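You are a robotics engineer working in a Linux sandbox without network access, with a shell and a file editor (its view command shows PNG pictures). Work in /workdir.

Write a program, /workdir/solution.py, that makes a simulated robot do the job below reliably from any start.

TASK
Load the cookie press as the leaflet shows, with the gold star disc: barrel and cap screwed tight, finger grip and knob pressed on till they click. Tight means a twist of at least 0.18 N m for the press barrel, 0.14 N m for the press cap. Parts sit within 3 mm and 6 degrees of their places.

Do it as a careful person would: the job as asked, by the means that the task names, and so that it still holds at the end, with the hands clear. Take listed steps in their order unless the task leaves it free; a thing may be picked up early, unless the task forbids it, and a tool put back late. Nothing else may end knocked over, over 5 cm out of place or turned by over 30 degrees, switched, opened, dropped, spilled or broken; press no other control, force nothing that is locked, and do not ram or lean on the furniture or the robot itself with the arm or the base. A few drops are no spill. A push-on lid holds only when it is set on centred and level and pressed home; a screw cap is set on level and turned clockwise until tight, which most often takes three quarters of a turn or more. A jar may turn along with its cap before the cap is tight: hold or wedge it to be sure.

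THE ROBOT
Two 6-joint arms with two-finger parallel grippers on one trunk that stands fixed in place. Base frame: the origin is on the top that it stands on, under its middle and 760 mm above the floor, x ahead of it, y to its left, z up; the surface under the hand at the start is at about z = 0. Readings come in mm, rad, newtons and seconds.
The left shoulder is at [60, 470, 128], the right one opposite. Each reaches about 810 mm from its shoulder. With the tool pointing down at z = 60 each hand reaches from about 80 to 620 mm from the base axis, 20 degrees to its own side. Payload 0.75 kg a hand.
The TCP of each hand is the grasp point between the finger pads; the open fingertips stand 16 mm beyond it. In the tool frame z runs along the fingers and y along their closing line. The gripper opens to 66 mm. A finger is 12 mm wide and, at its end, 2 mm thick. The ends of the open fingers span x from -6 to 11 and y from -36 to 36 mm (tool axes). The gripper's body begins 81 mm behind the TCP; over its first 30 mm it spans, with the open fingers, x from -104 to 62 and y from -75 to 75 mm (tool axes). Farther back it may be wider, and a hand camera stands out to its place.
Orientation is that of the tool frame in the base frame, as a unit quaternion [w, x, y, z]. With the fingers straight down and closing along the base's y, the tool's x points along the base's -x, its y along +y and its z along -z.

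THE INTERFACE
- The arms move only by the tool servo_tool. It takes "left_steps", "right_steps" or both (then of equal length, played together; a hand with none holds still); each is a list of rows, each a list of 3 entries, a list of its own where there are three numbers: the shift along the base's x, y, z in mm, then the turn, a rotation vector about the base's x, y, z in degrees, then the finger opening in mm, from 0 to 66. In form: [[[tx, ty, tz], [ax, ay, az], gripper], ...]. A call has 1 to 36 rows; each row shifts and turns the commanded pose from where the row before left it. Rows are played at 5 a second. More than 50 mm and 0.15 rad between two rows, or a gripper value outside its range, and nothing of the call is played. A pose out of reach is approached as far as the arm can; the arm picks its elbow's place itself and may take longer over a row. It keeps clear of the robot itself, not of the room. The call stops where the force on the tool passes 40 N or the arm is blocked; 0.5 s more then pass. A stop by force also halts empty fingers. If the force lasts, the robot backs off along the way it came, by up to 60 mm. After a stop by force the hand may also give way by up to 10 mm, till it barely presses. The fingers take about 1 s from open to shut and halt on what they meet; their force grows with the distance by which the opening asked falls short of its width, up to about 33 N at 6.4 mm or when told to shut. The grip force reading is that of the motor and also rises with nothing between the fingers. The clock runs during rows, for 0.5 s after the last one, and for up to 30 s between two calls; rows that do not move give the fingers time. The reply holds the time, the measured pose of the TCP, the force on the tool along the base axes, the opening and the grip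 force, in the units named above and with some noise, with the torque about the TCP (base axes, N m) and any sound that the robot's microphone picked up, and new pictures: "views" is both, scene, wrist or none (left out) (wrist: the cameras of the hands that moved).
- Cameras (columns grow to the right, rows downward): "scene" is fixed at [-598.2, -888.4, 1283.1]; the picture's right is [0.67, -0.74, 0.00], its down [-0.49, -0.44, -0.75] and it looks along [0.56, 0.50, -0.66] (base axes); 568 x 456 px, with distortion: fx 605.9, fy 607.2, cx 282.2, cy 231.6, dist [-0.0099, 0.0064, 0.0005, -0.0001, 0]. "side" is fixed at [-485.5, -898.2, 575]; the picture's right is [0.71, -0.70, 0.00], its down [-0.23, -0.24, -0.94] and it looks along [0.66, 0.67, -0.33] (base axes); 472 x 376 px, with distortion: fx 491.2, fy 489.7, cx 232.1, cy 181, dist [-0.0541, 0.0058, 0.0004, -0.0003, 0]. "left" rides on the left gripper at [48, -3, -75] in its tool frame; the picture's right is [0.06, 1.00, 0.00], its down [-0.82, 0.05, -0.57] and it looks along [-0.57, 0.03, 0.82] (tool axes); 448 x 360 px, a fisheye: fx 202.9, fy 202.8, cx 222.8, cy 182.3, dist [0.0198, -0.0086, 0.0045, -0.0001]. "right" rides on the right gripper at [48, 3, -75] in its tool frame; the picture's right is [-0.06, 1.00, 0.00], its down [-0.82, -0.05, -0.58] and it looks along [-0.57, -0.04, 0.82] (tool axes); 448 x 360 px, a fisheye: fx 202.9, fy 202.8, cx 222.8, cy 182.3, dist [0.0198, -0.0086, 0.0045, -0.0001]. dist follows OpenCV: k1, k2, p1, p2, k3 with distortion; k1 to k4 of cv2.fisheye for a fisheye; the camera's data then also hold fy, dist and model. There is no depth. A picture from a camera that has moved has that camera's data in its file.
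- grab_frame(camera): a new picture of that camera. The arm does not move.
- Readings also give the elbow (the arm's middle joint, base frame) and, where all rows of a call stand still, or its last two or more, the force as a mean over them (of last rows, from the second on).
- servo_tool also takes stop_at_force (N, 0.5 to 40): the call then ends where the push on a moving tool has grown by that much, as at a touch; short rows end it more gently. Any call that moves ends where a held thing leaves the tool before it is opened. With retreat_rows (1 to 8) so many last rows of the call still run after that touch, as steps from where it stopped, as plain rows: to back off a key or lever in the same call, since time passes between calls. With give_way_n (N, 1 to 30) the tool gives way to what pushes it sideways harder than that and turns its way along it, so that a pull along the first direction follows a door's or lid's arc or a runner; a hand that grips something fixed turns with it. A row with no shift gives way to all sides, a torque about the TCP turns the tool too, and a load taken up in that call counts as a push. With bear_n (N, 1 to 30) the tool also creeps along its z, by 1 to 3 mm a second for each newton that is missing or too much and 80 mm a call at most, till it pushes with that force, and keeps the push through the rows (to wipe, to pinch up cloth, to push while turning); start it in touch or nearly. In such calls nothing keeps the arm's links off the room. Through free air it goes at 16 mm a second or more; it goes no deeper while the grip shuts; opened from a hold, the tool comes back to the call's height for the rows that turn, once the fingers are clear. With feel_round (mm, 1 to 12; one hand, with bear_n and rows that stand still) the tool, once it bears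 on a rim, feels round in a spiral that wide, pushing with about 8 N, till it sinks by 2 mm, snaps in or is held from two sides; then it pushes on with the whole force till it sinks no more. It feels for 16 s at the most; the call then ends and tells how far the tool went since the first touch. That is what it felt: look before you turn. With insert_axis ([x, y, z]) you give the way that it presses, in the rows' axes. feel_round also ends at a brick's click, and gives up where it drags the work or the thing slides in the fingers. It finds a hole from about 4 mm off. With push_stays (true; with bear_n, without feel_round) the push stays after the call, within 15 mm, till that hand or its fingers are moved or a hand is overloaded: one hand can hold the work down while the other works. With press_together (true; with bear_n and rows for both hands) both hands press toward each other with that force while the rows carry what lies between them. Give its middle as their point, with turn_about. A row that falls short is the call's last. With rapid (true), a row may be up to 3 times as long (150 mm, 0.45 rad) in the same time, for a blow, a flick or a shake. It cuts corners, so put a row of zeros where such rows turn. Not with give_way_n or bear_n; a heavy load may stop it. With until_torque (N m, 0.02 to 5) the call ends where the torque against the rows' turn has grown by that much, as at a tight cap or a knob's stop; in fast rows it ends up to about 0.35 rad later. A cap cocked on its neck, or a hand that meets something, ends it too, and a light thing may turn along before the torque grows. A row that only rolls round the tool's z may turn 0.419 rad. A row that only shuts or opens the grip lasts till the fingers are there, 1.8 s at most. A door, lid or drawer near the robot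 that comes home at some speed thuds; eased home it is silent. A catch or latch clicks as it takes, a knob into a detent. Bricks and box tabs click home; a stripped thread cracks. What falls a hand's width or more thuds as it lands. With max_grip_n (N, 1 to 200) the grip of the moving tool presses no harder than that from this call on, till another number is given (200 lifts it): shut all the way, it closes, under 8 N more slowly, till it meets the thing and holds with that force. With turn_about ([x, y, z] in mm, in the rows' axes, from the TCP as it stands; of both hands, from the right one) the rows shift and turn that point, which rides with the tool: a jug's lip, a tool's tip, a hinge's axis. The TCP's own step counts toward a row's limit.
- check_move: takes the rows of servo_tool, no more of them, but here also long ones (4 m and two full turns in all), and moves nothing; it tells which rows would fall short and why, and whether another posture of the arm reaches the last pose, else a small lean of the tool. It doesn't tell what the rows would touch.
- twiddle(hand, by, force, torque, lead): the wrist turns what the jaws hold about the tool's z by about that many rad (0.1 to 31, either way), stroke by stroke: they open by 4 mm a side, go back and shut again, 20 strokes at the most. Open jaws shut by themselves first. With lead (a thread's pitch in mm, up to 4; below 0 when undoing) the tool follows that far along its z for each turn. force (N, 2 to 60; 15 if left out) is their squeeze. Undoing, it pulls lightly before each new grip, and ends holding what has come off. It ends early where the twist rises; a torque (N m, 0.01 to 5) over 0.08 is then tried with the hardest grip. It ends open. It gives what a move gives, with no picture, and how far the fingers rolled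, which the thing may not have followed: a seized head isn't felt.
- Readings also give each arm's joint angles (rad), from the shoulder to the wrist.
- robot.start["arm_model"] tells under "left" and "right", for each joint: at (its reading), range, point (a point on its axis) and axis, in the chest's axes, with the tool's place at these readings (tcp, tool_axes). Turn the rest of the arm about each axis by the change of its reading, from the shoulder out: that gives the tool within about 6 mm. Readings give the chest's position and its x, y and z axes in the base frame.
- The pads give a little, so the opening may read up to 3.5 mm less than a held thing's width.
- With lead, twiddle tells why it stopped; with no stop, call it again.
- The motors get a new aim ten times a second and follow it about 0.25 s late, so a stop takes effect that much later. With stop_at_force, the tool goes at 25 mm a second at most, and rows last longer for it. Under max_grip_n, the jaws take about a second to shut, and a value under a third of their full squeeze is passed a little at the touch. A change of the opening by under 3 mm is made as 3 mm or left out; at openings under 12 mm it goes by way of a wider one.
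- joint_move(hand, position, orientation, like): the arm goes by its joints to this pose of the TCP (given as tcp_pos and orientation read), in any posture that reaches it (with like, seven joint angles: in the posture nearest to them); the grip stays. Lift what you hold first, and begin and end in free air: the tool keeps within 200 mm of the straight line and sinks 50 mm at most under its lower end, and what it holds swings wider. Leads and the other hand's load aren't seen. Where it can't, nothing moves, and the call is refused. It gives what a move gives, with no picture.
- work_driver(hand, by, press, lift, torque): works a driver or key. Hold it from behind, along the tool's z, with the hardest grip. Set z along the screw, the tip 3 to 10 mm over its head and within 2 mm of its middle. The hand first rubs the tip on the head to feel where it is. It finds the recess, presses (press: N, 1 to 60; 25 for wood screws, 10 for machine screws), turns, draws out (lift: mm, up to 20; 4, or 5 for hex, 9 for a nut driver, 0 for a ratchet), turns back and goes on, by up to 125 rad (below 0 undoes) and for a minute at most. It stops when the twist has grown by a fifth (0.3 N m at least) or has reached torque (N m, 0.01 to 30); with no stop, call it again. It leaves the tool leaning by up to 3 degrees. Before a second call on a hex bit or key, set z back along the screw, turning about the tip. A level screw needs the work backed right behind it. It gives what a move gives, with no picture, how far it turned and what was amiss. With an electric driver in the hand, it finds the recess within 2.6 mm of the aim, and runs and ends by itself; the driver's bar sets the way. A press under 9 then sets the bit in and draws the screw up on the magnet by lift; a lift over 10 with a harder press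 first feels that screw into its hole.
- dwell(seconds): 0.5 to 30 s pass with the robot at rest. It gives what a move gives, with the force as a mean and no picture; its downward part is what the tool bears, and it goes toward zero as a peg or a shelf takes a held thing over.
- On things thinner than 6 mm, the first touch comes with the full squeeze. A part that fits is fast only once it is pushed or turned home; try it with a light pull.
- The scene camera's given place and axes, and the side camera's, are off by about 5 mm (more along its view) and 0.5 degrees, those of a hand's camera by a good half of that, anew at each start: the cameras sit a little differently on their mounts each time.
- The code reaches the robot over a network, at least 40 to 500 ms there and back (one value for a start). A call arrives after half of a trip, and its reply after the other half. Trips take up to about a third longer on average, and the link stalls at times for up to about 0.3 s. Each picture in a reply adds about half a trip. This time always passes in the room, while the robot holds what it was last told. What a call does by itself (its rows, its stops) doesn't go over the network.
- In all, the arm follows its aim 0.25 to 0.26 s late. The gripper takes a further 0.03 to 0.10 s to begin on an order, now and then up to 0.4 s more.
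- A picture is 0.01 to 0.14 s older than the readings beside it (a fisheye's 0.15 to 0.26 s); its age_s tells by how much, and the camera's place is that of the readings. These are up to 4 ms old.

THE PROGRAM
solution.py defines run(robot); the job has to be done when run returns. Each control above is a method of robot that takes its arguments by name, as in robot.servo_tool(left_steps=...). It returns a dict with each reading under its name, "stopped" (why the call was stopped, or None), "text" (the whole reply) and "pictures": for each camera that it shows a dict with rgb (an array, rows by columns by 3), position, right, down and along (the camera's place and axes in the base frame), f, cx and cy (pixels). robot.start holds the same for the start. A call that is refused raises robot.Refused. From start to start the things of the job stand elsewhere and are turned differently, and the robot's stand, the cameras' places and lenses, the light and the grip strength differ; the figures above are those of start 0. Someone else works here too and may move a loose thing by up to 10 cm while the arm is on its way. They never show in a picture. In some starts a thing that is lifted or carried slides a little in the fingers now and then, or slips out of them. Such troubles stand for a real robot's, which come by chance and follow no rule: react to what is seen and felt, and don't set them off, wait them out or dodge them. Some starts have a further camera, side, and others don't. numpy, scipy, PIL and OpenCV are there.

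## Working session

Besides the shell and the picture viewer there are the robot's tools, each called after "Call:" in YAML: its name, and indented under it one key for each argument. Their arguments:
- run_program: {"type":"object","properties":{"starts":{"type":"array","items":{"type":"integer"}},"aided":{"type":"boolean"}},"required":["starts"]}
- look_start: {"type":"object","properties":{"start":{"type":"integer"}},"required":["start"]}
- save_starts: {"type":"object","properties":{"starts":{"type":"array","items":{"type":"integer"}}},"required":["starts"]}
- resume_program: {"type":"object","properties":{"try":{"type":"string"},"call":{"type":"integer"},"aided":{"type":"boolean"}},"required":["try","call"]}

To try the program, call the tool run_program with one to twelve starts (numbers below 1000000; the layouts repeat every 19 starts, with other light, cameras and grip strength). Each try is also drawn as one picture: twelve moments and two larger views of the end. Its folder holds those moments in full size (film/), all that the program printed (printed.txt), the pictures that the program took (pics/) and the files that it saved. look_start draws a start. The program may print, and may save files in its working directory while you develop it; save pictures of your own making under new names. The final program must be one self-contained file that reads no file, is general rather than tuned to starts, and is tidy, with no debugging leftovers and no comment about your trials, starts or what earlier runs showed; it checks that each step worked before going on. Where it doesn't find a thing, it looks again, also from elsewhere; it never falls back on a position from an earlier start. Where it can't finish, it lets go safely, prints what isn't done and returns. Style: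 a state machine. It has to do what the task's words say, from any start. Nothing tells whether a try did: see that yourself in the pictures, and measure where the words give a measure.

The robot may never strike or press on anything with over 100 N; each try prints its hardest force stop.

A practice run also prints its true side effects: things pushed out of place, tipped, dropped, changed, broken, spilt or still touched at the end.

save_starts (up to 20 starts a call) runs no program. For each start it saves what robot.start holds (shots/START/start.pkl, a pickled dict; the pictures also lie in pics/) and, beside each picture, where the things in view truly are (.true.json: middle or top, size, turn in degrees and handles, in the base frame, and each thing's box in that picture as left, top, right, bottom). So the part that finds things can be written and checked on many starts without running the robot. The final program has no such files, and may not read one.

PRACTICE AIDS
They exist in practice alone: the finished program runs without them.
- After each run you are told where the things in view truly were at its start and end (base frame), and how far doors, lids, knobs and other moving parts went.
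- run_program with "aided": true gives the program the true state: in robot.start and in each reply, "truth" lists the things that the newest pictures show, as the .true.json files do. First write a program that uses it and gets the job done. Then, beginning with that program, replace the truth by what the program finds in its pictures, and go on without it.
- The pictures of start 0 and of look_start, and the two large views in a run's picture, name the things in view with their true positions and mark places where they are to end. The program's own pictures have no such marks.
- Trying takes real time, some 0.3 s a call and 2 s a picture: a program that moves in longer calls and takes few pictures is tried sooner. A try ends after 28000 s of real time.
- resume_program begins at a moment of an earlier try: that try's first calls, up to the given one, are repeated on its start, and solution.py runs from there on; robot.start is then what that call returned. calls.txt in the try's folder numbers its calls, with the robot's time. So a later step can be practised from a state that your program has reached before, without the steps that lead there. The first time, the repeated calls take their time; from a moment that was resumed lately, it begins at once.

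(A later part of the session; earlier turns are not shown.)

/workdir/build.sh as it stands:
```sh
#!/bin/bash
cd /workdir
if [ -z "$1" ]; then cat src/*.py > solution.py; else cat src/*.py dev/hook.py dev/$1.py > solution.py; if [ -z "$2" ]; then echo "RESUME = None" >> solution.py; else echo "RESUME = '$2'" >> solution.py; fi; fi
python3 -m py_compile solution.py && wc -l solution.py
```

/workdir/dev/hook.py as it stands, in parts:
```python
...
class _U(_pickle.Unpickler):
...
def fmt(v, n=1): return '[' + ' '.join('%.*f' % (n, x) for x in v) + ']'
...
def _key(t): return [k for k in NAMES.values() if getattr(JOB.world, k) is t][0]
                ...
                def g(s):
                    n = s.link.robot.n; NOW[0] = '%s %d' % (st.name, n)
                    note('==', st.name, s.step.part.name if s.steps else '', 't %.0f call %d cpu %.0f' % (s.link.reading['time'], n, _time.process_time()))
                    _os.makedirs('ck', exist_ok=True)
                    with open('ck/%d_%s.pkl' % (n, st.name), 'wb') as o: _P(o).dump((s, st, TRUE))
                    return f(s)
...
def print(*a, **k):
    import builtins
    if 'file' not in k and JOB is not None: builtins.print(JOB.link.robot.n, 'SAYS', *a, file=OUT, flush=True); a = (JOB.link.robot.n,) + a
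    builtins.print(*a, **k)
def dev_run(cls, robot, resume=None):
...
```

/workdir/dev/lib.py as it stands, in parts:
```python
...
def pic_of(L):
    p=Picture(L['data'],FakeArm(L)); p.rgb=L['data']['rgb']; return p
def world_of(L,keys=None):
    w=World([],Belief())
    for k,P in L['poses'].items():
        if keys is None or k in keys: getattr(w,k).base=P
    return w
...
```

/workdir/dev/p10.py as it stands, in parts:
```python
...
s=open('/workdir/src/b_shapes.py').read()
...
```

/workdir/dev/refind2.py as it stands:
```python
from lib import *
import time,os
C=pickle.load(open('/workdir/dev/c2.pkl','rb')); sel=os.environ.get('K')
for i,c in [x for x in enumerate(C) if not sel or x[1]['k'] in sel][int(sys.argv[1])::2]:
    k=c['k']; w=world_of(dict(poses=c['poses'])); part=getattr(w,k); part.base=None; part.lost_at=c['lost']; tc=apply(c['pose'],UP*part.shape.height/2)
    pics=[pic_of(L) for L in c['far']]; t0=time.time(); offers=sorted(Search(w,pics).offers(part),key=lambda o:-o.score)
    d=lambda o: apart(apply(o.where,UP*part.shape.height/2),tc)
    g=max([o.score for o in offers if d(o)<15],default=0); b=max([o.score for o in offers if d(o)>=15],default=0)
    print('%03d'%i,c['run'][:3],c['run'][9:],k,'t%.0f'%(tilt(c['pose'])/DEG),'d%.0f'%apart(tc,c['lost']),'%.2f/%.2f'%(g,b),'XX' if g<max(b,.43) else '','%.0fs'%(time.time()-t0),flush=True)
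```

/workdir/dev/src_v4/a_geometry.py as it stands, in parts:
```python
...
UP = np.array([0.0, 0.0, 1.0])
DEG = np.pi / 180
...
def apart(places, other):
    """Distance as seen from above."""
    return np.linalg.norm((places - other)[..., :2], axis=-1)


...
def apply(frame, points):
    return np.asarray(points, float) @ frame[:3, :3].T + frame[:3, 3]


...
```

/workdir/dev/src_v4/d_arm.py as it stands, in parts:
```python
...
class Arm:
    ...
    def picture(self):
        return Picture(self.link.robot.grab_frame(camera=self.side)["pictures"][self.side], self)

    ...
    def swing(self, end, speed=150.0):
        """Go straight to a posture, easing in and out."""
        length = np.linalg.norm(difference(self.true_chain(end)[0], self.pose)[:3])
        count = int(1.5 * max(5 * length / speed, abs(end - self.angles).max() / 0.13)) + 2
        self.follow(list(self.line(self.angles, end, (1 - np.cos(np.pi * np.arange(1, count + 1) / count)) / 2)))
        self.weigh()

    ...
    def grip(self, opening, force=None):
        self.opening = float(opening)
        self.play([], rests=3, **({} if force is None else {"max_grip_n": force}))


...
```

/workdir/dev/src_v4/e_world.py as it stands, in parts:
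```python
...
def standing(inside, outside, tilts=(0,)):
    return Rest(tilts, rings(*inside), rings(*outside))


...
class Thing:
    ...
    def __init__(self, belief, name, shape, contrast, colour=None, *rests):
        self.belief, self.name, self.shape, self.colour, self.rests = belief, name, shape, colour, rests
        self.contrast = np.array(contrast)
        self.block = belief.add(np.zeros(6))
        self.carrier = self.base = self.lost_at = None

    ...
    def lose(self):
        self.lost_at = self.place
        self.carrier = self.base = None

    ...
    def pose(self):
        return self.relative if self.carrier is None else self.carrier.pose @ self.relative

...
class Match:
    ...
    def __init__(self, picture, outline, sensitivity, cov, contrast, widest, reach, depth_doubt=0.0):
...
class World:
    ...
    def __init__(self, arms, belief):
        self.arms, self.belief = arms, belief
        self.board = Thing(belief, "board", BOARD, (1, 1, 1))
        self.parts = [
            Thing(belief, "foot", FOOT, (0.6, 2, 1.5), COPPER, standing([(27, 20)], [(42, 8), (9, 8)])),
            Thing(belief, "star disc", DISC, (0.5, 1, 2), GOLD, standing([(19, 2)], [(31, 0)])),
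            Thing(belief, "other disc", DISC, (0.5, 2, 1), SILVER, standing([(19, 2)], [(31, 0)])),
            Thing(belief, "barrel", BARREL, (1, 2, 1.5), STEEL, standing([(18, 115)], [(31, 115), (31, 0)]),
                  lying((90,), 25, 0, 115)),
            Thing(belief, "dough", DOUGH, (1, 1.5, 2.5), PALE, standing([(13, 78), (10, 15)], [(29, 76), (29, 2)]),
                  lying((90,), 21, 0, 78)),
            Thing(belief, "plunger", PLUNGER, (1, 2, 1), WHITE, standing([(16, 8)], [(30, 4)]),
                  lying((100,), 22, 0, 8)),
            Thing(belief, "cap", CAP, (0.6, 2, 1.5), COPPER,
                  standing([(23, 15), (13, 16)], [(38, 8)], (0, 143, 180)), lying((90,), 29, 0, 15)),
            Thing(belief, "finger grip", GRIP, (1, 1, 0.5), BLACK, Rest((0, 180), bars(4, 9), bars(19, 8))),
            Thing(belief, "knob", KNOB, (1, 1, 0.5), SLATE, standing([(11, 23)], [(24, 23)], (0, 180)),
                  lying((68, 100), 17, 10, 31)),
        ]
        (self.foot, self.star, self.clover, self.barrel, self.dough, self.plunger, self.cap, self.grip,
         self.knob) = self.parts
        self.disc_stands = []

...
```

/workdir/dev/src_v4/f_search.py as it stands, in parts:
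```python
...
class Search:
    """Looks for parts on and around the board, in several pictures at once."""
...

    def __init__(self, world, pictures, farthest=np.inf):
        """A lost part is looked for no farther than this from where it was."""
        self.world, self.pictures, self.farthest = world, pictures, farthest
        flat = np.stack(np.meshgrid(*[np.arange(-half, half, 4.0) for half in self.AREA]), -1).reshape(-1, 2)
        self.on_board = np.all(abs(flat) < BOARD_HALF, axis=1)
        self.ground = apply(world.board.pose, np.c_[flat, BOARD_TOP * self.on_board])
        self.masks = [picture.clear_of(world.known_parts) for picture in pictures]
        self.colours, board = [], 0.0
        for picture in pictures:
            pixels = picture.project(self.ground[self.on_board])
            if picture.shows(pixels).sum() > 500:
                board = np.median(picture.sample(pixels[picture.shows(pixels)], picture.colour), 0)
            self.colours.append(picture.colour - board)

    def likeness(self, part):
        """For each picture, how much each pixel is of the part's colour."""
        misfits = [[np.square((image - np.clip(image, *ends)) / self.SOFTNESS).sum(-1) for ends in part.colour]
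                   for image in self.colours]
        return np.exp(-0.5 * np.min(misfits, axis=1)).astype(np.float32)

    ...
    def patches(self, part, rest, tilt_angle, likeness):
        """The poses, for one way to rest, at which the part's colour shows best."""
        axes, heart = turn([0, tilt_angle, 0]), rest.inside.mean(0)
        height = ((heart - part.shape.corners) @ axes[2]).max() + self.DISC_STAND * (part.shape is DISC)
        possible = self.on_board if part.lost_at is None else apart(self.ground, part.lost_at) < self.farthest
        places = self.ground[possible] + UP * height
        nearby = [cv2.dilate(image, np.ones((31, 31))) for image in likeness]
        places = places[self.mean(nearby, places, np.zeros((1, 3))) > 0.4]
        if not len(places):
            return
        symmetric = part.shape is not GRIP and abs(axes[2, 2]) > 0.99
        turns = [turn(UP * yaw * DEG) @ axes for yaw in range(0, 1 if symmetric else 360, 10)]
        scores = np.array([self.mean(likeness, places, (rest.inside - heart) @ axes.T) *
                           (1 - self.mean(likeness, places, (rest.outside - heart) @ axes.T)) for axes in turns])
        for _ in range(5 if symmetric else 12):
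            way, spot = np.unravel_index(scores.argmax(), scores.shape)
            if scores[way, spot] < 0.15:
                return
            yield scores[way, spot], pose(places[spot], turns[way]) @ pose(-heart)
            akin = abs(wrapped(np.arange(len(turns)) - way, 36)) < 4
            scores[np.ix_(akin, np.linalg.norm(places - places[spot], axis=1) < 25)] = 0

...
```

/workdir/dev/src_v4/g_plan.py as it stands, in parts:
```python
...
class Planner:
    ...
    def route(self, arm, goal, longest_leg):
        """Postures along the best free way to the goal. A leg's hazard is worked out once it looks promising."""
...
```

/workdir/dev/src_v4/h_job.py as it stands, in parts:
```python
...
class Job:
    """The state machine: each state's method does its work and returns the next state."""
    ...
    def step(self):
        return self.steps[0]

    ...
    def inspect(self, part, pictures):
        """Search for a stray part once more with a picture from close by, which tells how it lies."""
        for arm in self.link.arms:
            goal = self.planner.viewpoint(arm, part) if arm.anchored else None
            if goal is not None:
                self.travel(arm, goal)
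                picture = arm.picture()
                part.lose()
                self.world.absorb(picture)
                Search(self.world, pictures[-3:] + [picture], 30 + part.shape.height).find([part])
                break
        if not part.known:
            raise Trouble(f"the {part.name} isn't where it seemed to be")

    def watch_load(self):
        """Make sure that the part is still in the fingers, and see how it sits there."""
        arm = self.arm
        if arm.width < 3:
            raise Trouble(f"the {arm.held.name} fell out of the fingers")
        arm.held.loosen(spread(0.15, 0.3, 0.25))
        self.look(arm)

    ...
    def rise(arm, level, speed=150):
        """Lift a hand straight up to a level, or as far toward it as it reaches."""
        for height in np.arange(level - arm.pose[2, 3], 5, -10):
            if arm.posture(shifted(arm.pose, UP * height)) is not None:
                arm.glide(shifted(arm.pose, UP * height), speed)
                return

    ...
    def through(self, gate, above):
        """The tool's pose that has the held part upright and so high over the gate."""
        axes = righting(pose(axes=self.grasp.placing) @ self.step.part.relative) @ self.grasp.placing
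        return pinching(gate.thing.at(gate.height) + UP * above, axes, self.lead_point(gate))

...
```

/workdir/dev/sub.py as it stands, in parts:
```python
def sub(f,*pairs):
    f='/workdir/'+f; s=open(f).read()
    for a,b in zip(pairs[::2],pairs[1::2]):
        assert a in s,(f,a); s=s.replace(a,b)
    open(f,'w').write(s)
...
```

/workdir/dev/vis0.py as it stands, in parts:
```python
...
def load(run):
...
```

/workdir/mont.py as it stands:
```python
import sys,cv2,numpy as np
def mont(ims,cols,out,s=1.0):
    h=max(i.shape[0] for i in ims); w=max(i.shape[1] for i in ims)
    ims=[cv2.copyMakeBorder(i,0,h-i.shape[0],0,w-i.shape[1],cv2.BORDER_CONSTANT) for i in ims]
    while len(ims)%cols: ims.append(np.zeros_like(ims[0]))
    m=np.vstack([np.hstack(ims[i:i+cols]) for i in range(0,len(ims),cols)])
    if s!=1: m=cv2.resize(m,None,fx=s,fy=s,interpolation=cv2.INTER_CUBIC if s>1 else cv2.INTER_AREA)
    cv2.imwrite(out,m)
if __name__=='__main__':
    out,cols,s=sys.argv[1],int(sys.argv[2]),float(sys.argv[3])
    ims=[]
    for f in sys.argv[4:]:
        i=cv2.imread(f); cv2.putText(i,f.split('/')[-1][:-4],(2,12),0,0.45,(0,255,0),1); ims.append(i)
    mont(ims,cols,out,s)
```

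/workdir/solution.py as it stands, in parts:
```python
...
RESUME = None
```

```bash
cd /workdir && sed -n 1,62p src/f_search.py && tail -22 src/e_world.py && grep -n "lost_at\|lose()" src/*.py | cut -c1-150
```

```text
# ---------------------------------------------------------------- finding things

def search_board(picture):
    """Rough pose of the board, its x to the left: the rectangle whose inside is richer in colour than its outside."""
    cell, half = 5.0, 60
    xs, ys = np.arange(-100, 600, cell), np.arange(-550, 600, cell)
    pixels = picture.project(np.stack(np.broadcast_arrays(xs[:, None], ys, BOARD_TOP), -1))
    richness = picture.sample(pixels, picture.colour) @ np.float32([0.15, 2.5, 1.0])
    seen = picture.shows(pixels).astype(np.float32)
    around = cv2.GaussianBlur(richness * seen, (0, 0), 8) / (cv2.GaussianBlur(seen, (0, 0), 8) + 1e-3)
    contrast = np.tanh((richness - around) / 0.06) * seen
    grid = np.stack(np.meshgrid(*[np.arange(-half, half + 1) * cell] * 2, indexing="ij"), -1)
    best = (-np.inf, None)
    for yaw in np.arange(0, 180, 3) * DEG:
        depth = (BOARD_HALF - abs(grid @ turn(UP * yaw)[:2, :2])).min(-1)
        kernel = (depth / 14 * np.exp(-0.5 * (depth / 14) ** 2)).astype(np.float32)
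        score = cv2.filter2D(contrast, -1, kernel, borderType=cv2.BORDER_CONSTANT)
        row, column = np.unravel_index(score.argmax(), score.shape)
        if score.max() > best[0]:
            best = (score.max(), pose([xs[row], ys[column], 0], turn(UP * yaw)))
    return best[1]


def best_draw(outlines, sensitivity, cov, count):
    """The draw of the unknowns whose motion lays the outlines, one for each picture, best on the edges."""
    best, random = np.zeros(len(cov)), np.random.default_rng(0)
    for scale, blur in ((1.1, 3.0), (0.35, 2.5), (0.12, 1.5)):
        draws = best + scale * random.multivariate_normal(0 * best, cov, count, method="eigh", check_valid="ignore")
        motions, scores = (draws @ sensitivity.T)[:, None], np.zeros(count)
        for picture, outline in outlines.items():
            if len(outline):
                points, normals = outline[:, :3], picture.trace(outline)[1]
                smooth = cv2.GaussianBlur(picture.colour * np.float32([0.5, 2, 1.5]), (0, 0), blur)
                pixels = picture.project(points + motions[..., :3] + np.cross(motions[..., 3:], points))
                slope = sum(picture.sample(pixels, cv2.Sobel(smooth, -1, 1 - i, i)) * normals[:, i, None]
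                            for i in (0, 1))
                scores += np.sum(np.tanh(np.linalg.norm(slope, axis=-1) * blur / 0.8) * picture.shows(pixels), 1)
        best = draws[scores.argmax()]
    return best


def anchor(world, picture):
    """Tie an arm's first picture to the board, if the board's edges confirm it."""
    belief, board, arm = world.belief, world.board, picture.arm
    before = belief.mean.copy(), belief.cov.copy(), board.base
    belief.cov, _ = world.fit(picture, [], ((26, 5), (6, 4), (0, 3), (0, 1.5)))
    picture.locate()
    things = [board] + world.known_parts
    if board.known:
        outline = np.vstack([world.outline(thing, picture)[::3] for thing in things])
        start = belief.mean + best_draw({picture: outline}, board.sensitivity() - arm.camera_sensitivity(),
                                        belief.cov, 5000)
        passes = ((8, 4), (0, 3), (0, 2), (0, 1.5))
    else:
        board.put(search_board(picture), spread(40, twist=8))
        start, passes = None, [(0, reach) for reach in (12, 9, 6, 4, 3, 2, 1.5)]
    belief.cov, agreement = world.fit(picture, things, passes, start)
    arm.anchored = agreement.get(board, 0) > 0.55
    if not arm.anchored:
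        belief.mean, belief.cov, board.base = before
    picture.locate()

            cov, again = self.fit(picture, [thing for thing in things if thing not in doubtful], self.PASSES)
            agreement.update(again)
        self.belief.cov = cov
        for part in doubtful:
            if part.carrier is None or part is picture.arm.held:
                sigma = spread(6, twist=8) if part.carrier is None else spread(3, 4, 5)
                agreement[part] = self.refit(picture, part, sigma, agreement[part])
        picture.locate()
        return agreement

    def refit(self, picture, part, sigma, agreement):
        """Try whether a part fits clearly better a little way off. Returns its agreement."""
        belief = self.belief
        before = belief.mean.copy(), belief.cov.copy()
        part.loosen(sigma)
        belief.cov, again = self.fit(picture, [part], self.PASSES)
        if again.get(part, 0.0) > max(0.5, agreement + 0.15):
            return again[part]
        belief.mean, belief.cov = before
        return agreement


src/e_world.py:43:        self.carrier = self.base = self.lost_at = None
src/e_world.py:63:        self.lost_at = self.place
src/f_search.py:107:        possible = self.on_board if part.lost_at is None else apart(self.ground, part.lost_at) < self.farthest
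src/f_search.py:142:                if degrees and part.lost_at is None:
src/f_search.py:150:                    strayed = 0 if part.lost_at is None else apart(where[:3, 3], part.lost_at)
src/f_search.py:161:            if part.shape in (BARREL, DOUGH) and tilt(where) > 1 and (part.lost_at - middle) @ where[:3, 2] > 0:
src/f_search.py:163:            astray = part.shape is DISC and part.lost_at is not None    # it may be off its stand, or lean on it
src/f_search.py:173:            part.lose()
src/h_job.py:65:            if part.lost_at is not None and part.carrier is None:
src/h_job.py:137:        part.lose()
src/h_job.py:214:            part.lose()
src/h_job.py:242:            part.lose()
src/h_job.py:268:                parts[0].lose()
src/h_job.py:278:                part.lose()
```

```bash
cd /workdir && python3 - <<'E'
import sys; sys.path.insert(0,'/workdir/dev')
from sub import sub
sub('src/e_world.py','''        self.lost_at = self.place
        self.carrier = self.base = None
''','''        """Forget the pose. A place where a lost thing merely seemed to be is no clue to where it is."""
        if self.lost_at is None or self.carrier is not None:
            self.lost_at = self.place
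        self.carrier = self.base = None

    def strayed(self, places):
        """How far places are from where the thing was lost, from 0 to 1."""
        return 0.0 if self.lost_at is None else np.minimum(apart(places, self.lost_at) / 300, 1)
''','standing([(18, 115)]','standing([(21, 115)]')
sub('src/f_search.py','''    def __init__(self, world, pictures, farthest=np.inf):
        """A lost part is looked for no farther than this from where it was."""
        self.world, self.pictures, self.farthest = world, pictures, farthest
''','''    def __init__(self, world, pictures, around=UP, farthest=np.inf):
        self.world, self.pictures = world, pictures
''','''        self.masks = [picture''','''        self.in_range = apart(self.ground, around) < farthest
        self.masks = [picture''',
'''        possible = self.on_board if part.lost_at is None else apart(self.ground, part.lost_at) < self.farthest
        places = self.ground[possible] + UP * height
''','''        places = self.ground[self.on_board if part.lost_at is None else self.in_range] + UP * height
''','''        for _ in range(5 if symmetric else 12):
            way, spot = np.unravel_index(scores.argmax(), scores.shape)
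''','''        for _ in range(8 if symmetric else 16):
            way, spot = np.unravel_index(np.argmax(scores * (1 - 0.5 * part.strayed(places))), scores.shape)
''','''                    strayed = 0 if part.lost_at is None else apart(where[:3, 3], part.lost_at)
                    chance = (1 - degrees / 1500) * (1 - 0.2 * min(strayed / 300, 1) ** 2)
''','''                    chance = (1 - degrees / 1500) * (1 - 0.2 * part.strayed(where[:3, 3]) ** 2)
''')
sub('src/h_job.py','''                picture = arm.picture()
                part.lose()
''','''                picture, place = arm.picture(), part.place
                part.lose()
''','[picture], 30 + part.shape.height)','[picture], place, 30 + part.shape.height)')
E
cd dev; export OMP_NUM_THREADS=1; (K=barrel,dough,plunger,grip,star python3 refind2.py 0 > a.txt & K=barrel,dough,plunger,grip,star python3 refind2.py 1 > b.txt; wait); sort a.txt b.txt > new1.txt; grep "barrel\|XX" new1.txt; paste base1.txt new1.txt | awk '{split($7,a,"/"); split($15,b,"/"); if (b[1]<a[1]-0.03 || b[2]>a[2]+0.06) print}' ; (python3 first.py 0 > a.txt & python3 first.py 1 > b.txt; wait); cat a.txt b.txt | awk '{print $1,$2,$9,$10}' | tr '\n' ';'
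```

```text
005 022 59 barrel t0 d1 0.71/0.29  4s
012 022 62 plunger t100 d235 0.00/0.41 XX 4s
016 023 76 barrel t0 d1 0.77/0.29  5s
017 023 76 barrel t0 d3 0.72/0.26  4s
018 023 76 barrel t0 d2 0.70/0.30  4s
033 023 82 barrel t0 d2 0.71/0.27  5s
037 023 83 barrel t0 d9 0.73/0.35  6s
053 023 87 barrel t0 d1 0.74/0.41  5s
221 030 144 barrel t0 d1 0.72/0.28  4s
222 030 144 barrel t0 d8 0.65/0.34  5s
012 022 62 plunger t100 d235 0.59/0.35  3s	012 022 62 plunger t100 d235 0.00/0.41 XX 4s
023 023 78 plunger t0 d1 0.87/0.41  2s	023 023 78 plunger t0 d1 0.87/0.48  3s
030 023 80 grip t0 d40 0.90/0.25  4s	030 023 80 grip t0 d40 0.90/0.32  5s
045 023 84 plunger t0 d1 0.78/0.28  2s	045 023 84 plunger t0 d1 0.78/0.49  3s
070 023 93 plunger t0 d1 0.83/0.44  3s	070 023 93 plunger t0 d1 0.83/0.52  4s
082 024 102 dough t90 d39 0.69/0.27  3s	082 024 102 dough t90 d39 0.69/0.36  4s
129 024 110 dough t0 d1 0.69/0.29  3s	129 024 110 dough t0 d1 0.69/0.36  4s
38 4 bar 65/27/15;40 4 bar 66/25/0;42 4 bar 69/35/0;44 4 bar 66/42/0;46 4 bar 62/33/0;48 4 bar 77/34/0;51 4 bar 54/35/0;55 5 bar 49/35/23;58 4 bar 58/24/13;60 4 bar 59/31/0;62 4 bar 69/25/22;39 4 bar 66/28/19;41 4 bar 66/32/29;43 4 bar 62/23/17;45 4 bar 56/26/0;47 4 bar 68/26/0;50 4 bar 75/30/0;53 4 bar 72/25/0;56 4 bar 72/27/0;59 4 bar 69/28/12;61 4 bar 62/42/0;66 4 bar 65/36/0;
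```

```bash
cd /workdir/dev && cat > t49.py <<'E'
from lib import *
C=pickle.load(open('/workdir/dev/c2.pkl','rb'))
for i in map(int,sys.argv[1:]):
    c=C[i]; k=c['k']; w=world_of(dict(poses=c['poses'])); part=getattr(w,k); part.base=None; part.lost_at=c['lost']; tc=apply(c['pose'],UP*part.shape.height/2)
    pics=[pic_of(L) for L in c['far']]; S=Search(w,pics); lk=S.likeness(part)
    for rest in part.rests:
        for d in rest.tilts:
            print(i,k,d,*['%.2f@%.0f%s'%(col,apart(wh[:3,3],c['lost']),'*%.0f'%apart(apply(wh,UP*part.shape.height/2),tc) if apart(apply(wh,UP*part.shape.height/2),tc)<40 else '') for col,wh in S.patches(part,rest,d*DEG,lk)])
E
OMP_NUM_THREADS=1 python3 t49.py 12 222
```

```text
12 plunger 0 0.54@208 0.53@235 0.43@191 0.44@210 0.45@224 0.43@217 0.38@203 0.41@233
12 plunger 100 0.83@184 0.81@176 0.80@185 0.79@183 0.86@221 0.80@189 0.82@200 0.83@213 0.85@214 0.86@224 0.82@210 0.85@231 0.79@200 0.79@202 0.81@217 0.94@266
222 barrel 0 0.55@13*5 0.68@207 0.61@206 0.66@285 0.60@256 0.49@203 0.36@129 0.45@221
222 barrel 90 0.80@440 0.80@378 0.70@431 0.70@359 0.62@358 0.62@409 0.62@407 0.62@397 0.57@428 0.57@317 0.51@296 0.51@241 0.57@462 0.57@352 0.56@420 0.56@320
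```

```bash
cd /workdir && python3 - <<'E'
import sys; sys.path.insert(0,'/workdir/dev')
from sub import sub
sub('src/e_world.py','''
    def strayed(self, places):
        """How far places are from where the thing was lost, from 0 to 1."""
        return 0.0 if self.lost_at is None else np.minimum(apart(places, self.lost_at) / 300, 1)
''','')
sub('src/f_search.py','np.argmax(scores * (1 - 0.5 * part.strayed(places)))','scores.argmax()','range(8 if symmetric else 16)','range(10 if symmetric else 20)',
'''                    chance = (1 - degrees / 1500) * (1 - 0.2 * part.strayed(where[:3, 3]) ** 2)
''','''                    strayed = 0 if part.lost_at is None else apart(where[:3, 3], part.lost_at)
                    chance = (1 - degrees / 1500) * (1 - 0.2 * min(strayed / 300, 1) ** 2)
''')
E
cd dev; export OMP_NUM_THREADS=1; (python3 refind2.py 0 > a.txt & python3 refind2.py 1 > b.txt; wait); sort a.txt b.txt > new1.txt; grep "XX" new1.txt; wc -l new1.txt
```

```text
Still running in the background as job /tmp/bash_jobs.1000/0a3773811ec6 (pid 9815).
```

```bash
cat /tmp/bash_jobs.1000/0a3773811ec6/stdout /tmp/bash_jobs.1000/0a3773811ec6/stderr
```

```text
177 024 98 knob t0 d57 0.00/0.94 XX 8s
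227 new1.txt
```

```bash
cd /workdir && cat dev/e13.py; grep -a "left the tool\|slid in" runs/0{19,21,25,27,28,30}*/printed.txt | sed 's/Setback: the//; s/; the commanded.*//; s/runs.//; s/.printed.txt//; s/(.*//' | tr '\n' ';'
```

```text
def layout_of(start):
    import json, glob
    T={t['name']:t['centre'] for t in start['truth'] if 'centre' in t}; d=[]
    for s in range(19):
        U={t['name']:t['centre'] for f in glob.glob(f'/workdir/shots/{s}/pics/*.true.json') for t in json.load(open(f))['things'] if 'centre' in t}
        d.append(np.median([np.linalg.norm(np.subtract(T[k],U[k])) for k in T if k in U] or [999]))
    return int(np.argmin(d))
ALL='star barrel dough plunger cap grip knob'.split()
def run(robot):
    layout=layout_of(robot.start)
    R=np.random.default_rng(int(abs(sum(robot.start['left_tcp_pos']))*10))
    faults={k:(R.uniform(0,45),0,0) for k in ['knob',['barrel','dough','plunger'][layout%3],['cap','grip'][layout%2]]} if RESUME is None else {}
    if layout in (4,7,11) and faults: faults.update({k:(R.uniform(20,60),70,1) for k in ('cap','grip','knob')})
    print('layout',layout)
    old=Job.carry
    def carry(s):
        f=faults.pop(_key(s.step.part),None)
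        if f:
            arm=s.arm; s.rise(arm,arm.pose[2,3]+f[0]+6)
            if f[2]:
                spot=s.planner.free_spots(s.step.part)[0]; place=np.r_[spot[:2],apply(arm.pose,PINCH)[2]]
                lean=np.pi-tilt(arm.pose); lean=lean+f[1]*DEG if lean+f[1]*DEG<75*DEG else lean-f[1]*DEG
                c=s.planner.best_axes(arm,place,place[2]+30,[tool_axes(y,lean) for y in Planner.YAWS],[s.step.part])
                if c.cost<np.inf:
                    for a in s.planner.route(arm,pinching(place,c.axes),np.inf): arm.swing(a)
            print('INJECT',s.step.part.name,f); arm.grip(66); s.rise(arm,arm.pose[2,3]+60); arm.grip(0); s.watch_load()
        return old(s)
    Job.carry=carry
    dev_run(Job, robot, RESUME)
019_start21:319 the left arm was stopped: stopped in row 5 ;019_start23:343 the left arm was stopped: stopped in row 5 ;019_start24:188 the left arm was stopped: stopped in row 5 ;021_start43:328  plunger slid in the fingers.;025_start119:260  left arm stopped in row 6 ;025_start120:207  left arm stopped in row 5 ;025_start121:189  left arm stopped in row 5 ;027_start132:301  left arm stopped in row 10 ;027_start132:334  right arm stopped in row 5 ;027_start132:524  left arm stopped in row 5 ;027_start132:552  left arm stopped in row 5 ;028_start132:428  right arm stopped in row 5 ;028_start132:462  left arm stopped in row 5 ;028_start132:595  left arm stopped in row 5 ;030_start138:311  left arm stopped in row 9 ;030_start144:70  barrel slid in the fingers.;030_start144:124  left arm stopped in row 9 ;030_start144:294  left arm stopped in row 9 ;030_start146:198  left arm stopped in row 6 ;
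```

```bash
cd /workdir && cat > dev/e18.py <<'E'
def run(robot):
    R=np.random.default_rng(int(abs(sum(robot.start['left_tcp_pos']))*10))
    faults={k:R.uniform(0.1,1.3) for k in R.choice('barrel dough dough plunger cap grip knob'.split(),4,replace=False)} if RESUME is None else {}
    old=Job.carry
    def carry(s):
        f=faults.pop(_key(s.step.part),None)
        if f:
            arm=s.arm; g=s.step.gates[0]; G=s.through(g,g.lead+30); s.rise(arm,arm.pose[2,3]+min(f,1)*(G[2,3]-arm.pose[2,3])+6)
            if f>1: arm.swing(s.planner.route(arm,G,40)[0])
            print('INJECT',s.step.part.name,fmt(s.step.part.place,0)); arm.grip(66); s.rise(arm,arm.pose[2,3]+30); arm.grip(0); s.watch_load()
        return old(s)
    Job.carry=carry
    dev_run(Job, robot, RESUME)
E
./build.sh e18
```

```text
2143 solution.py
```

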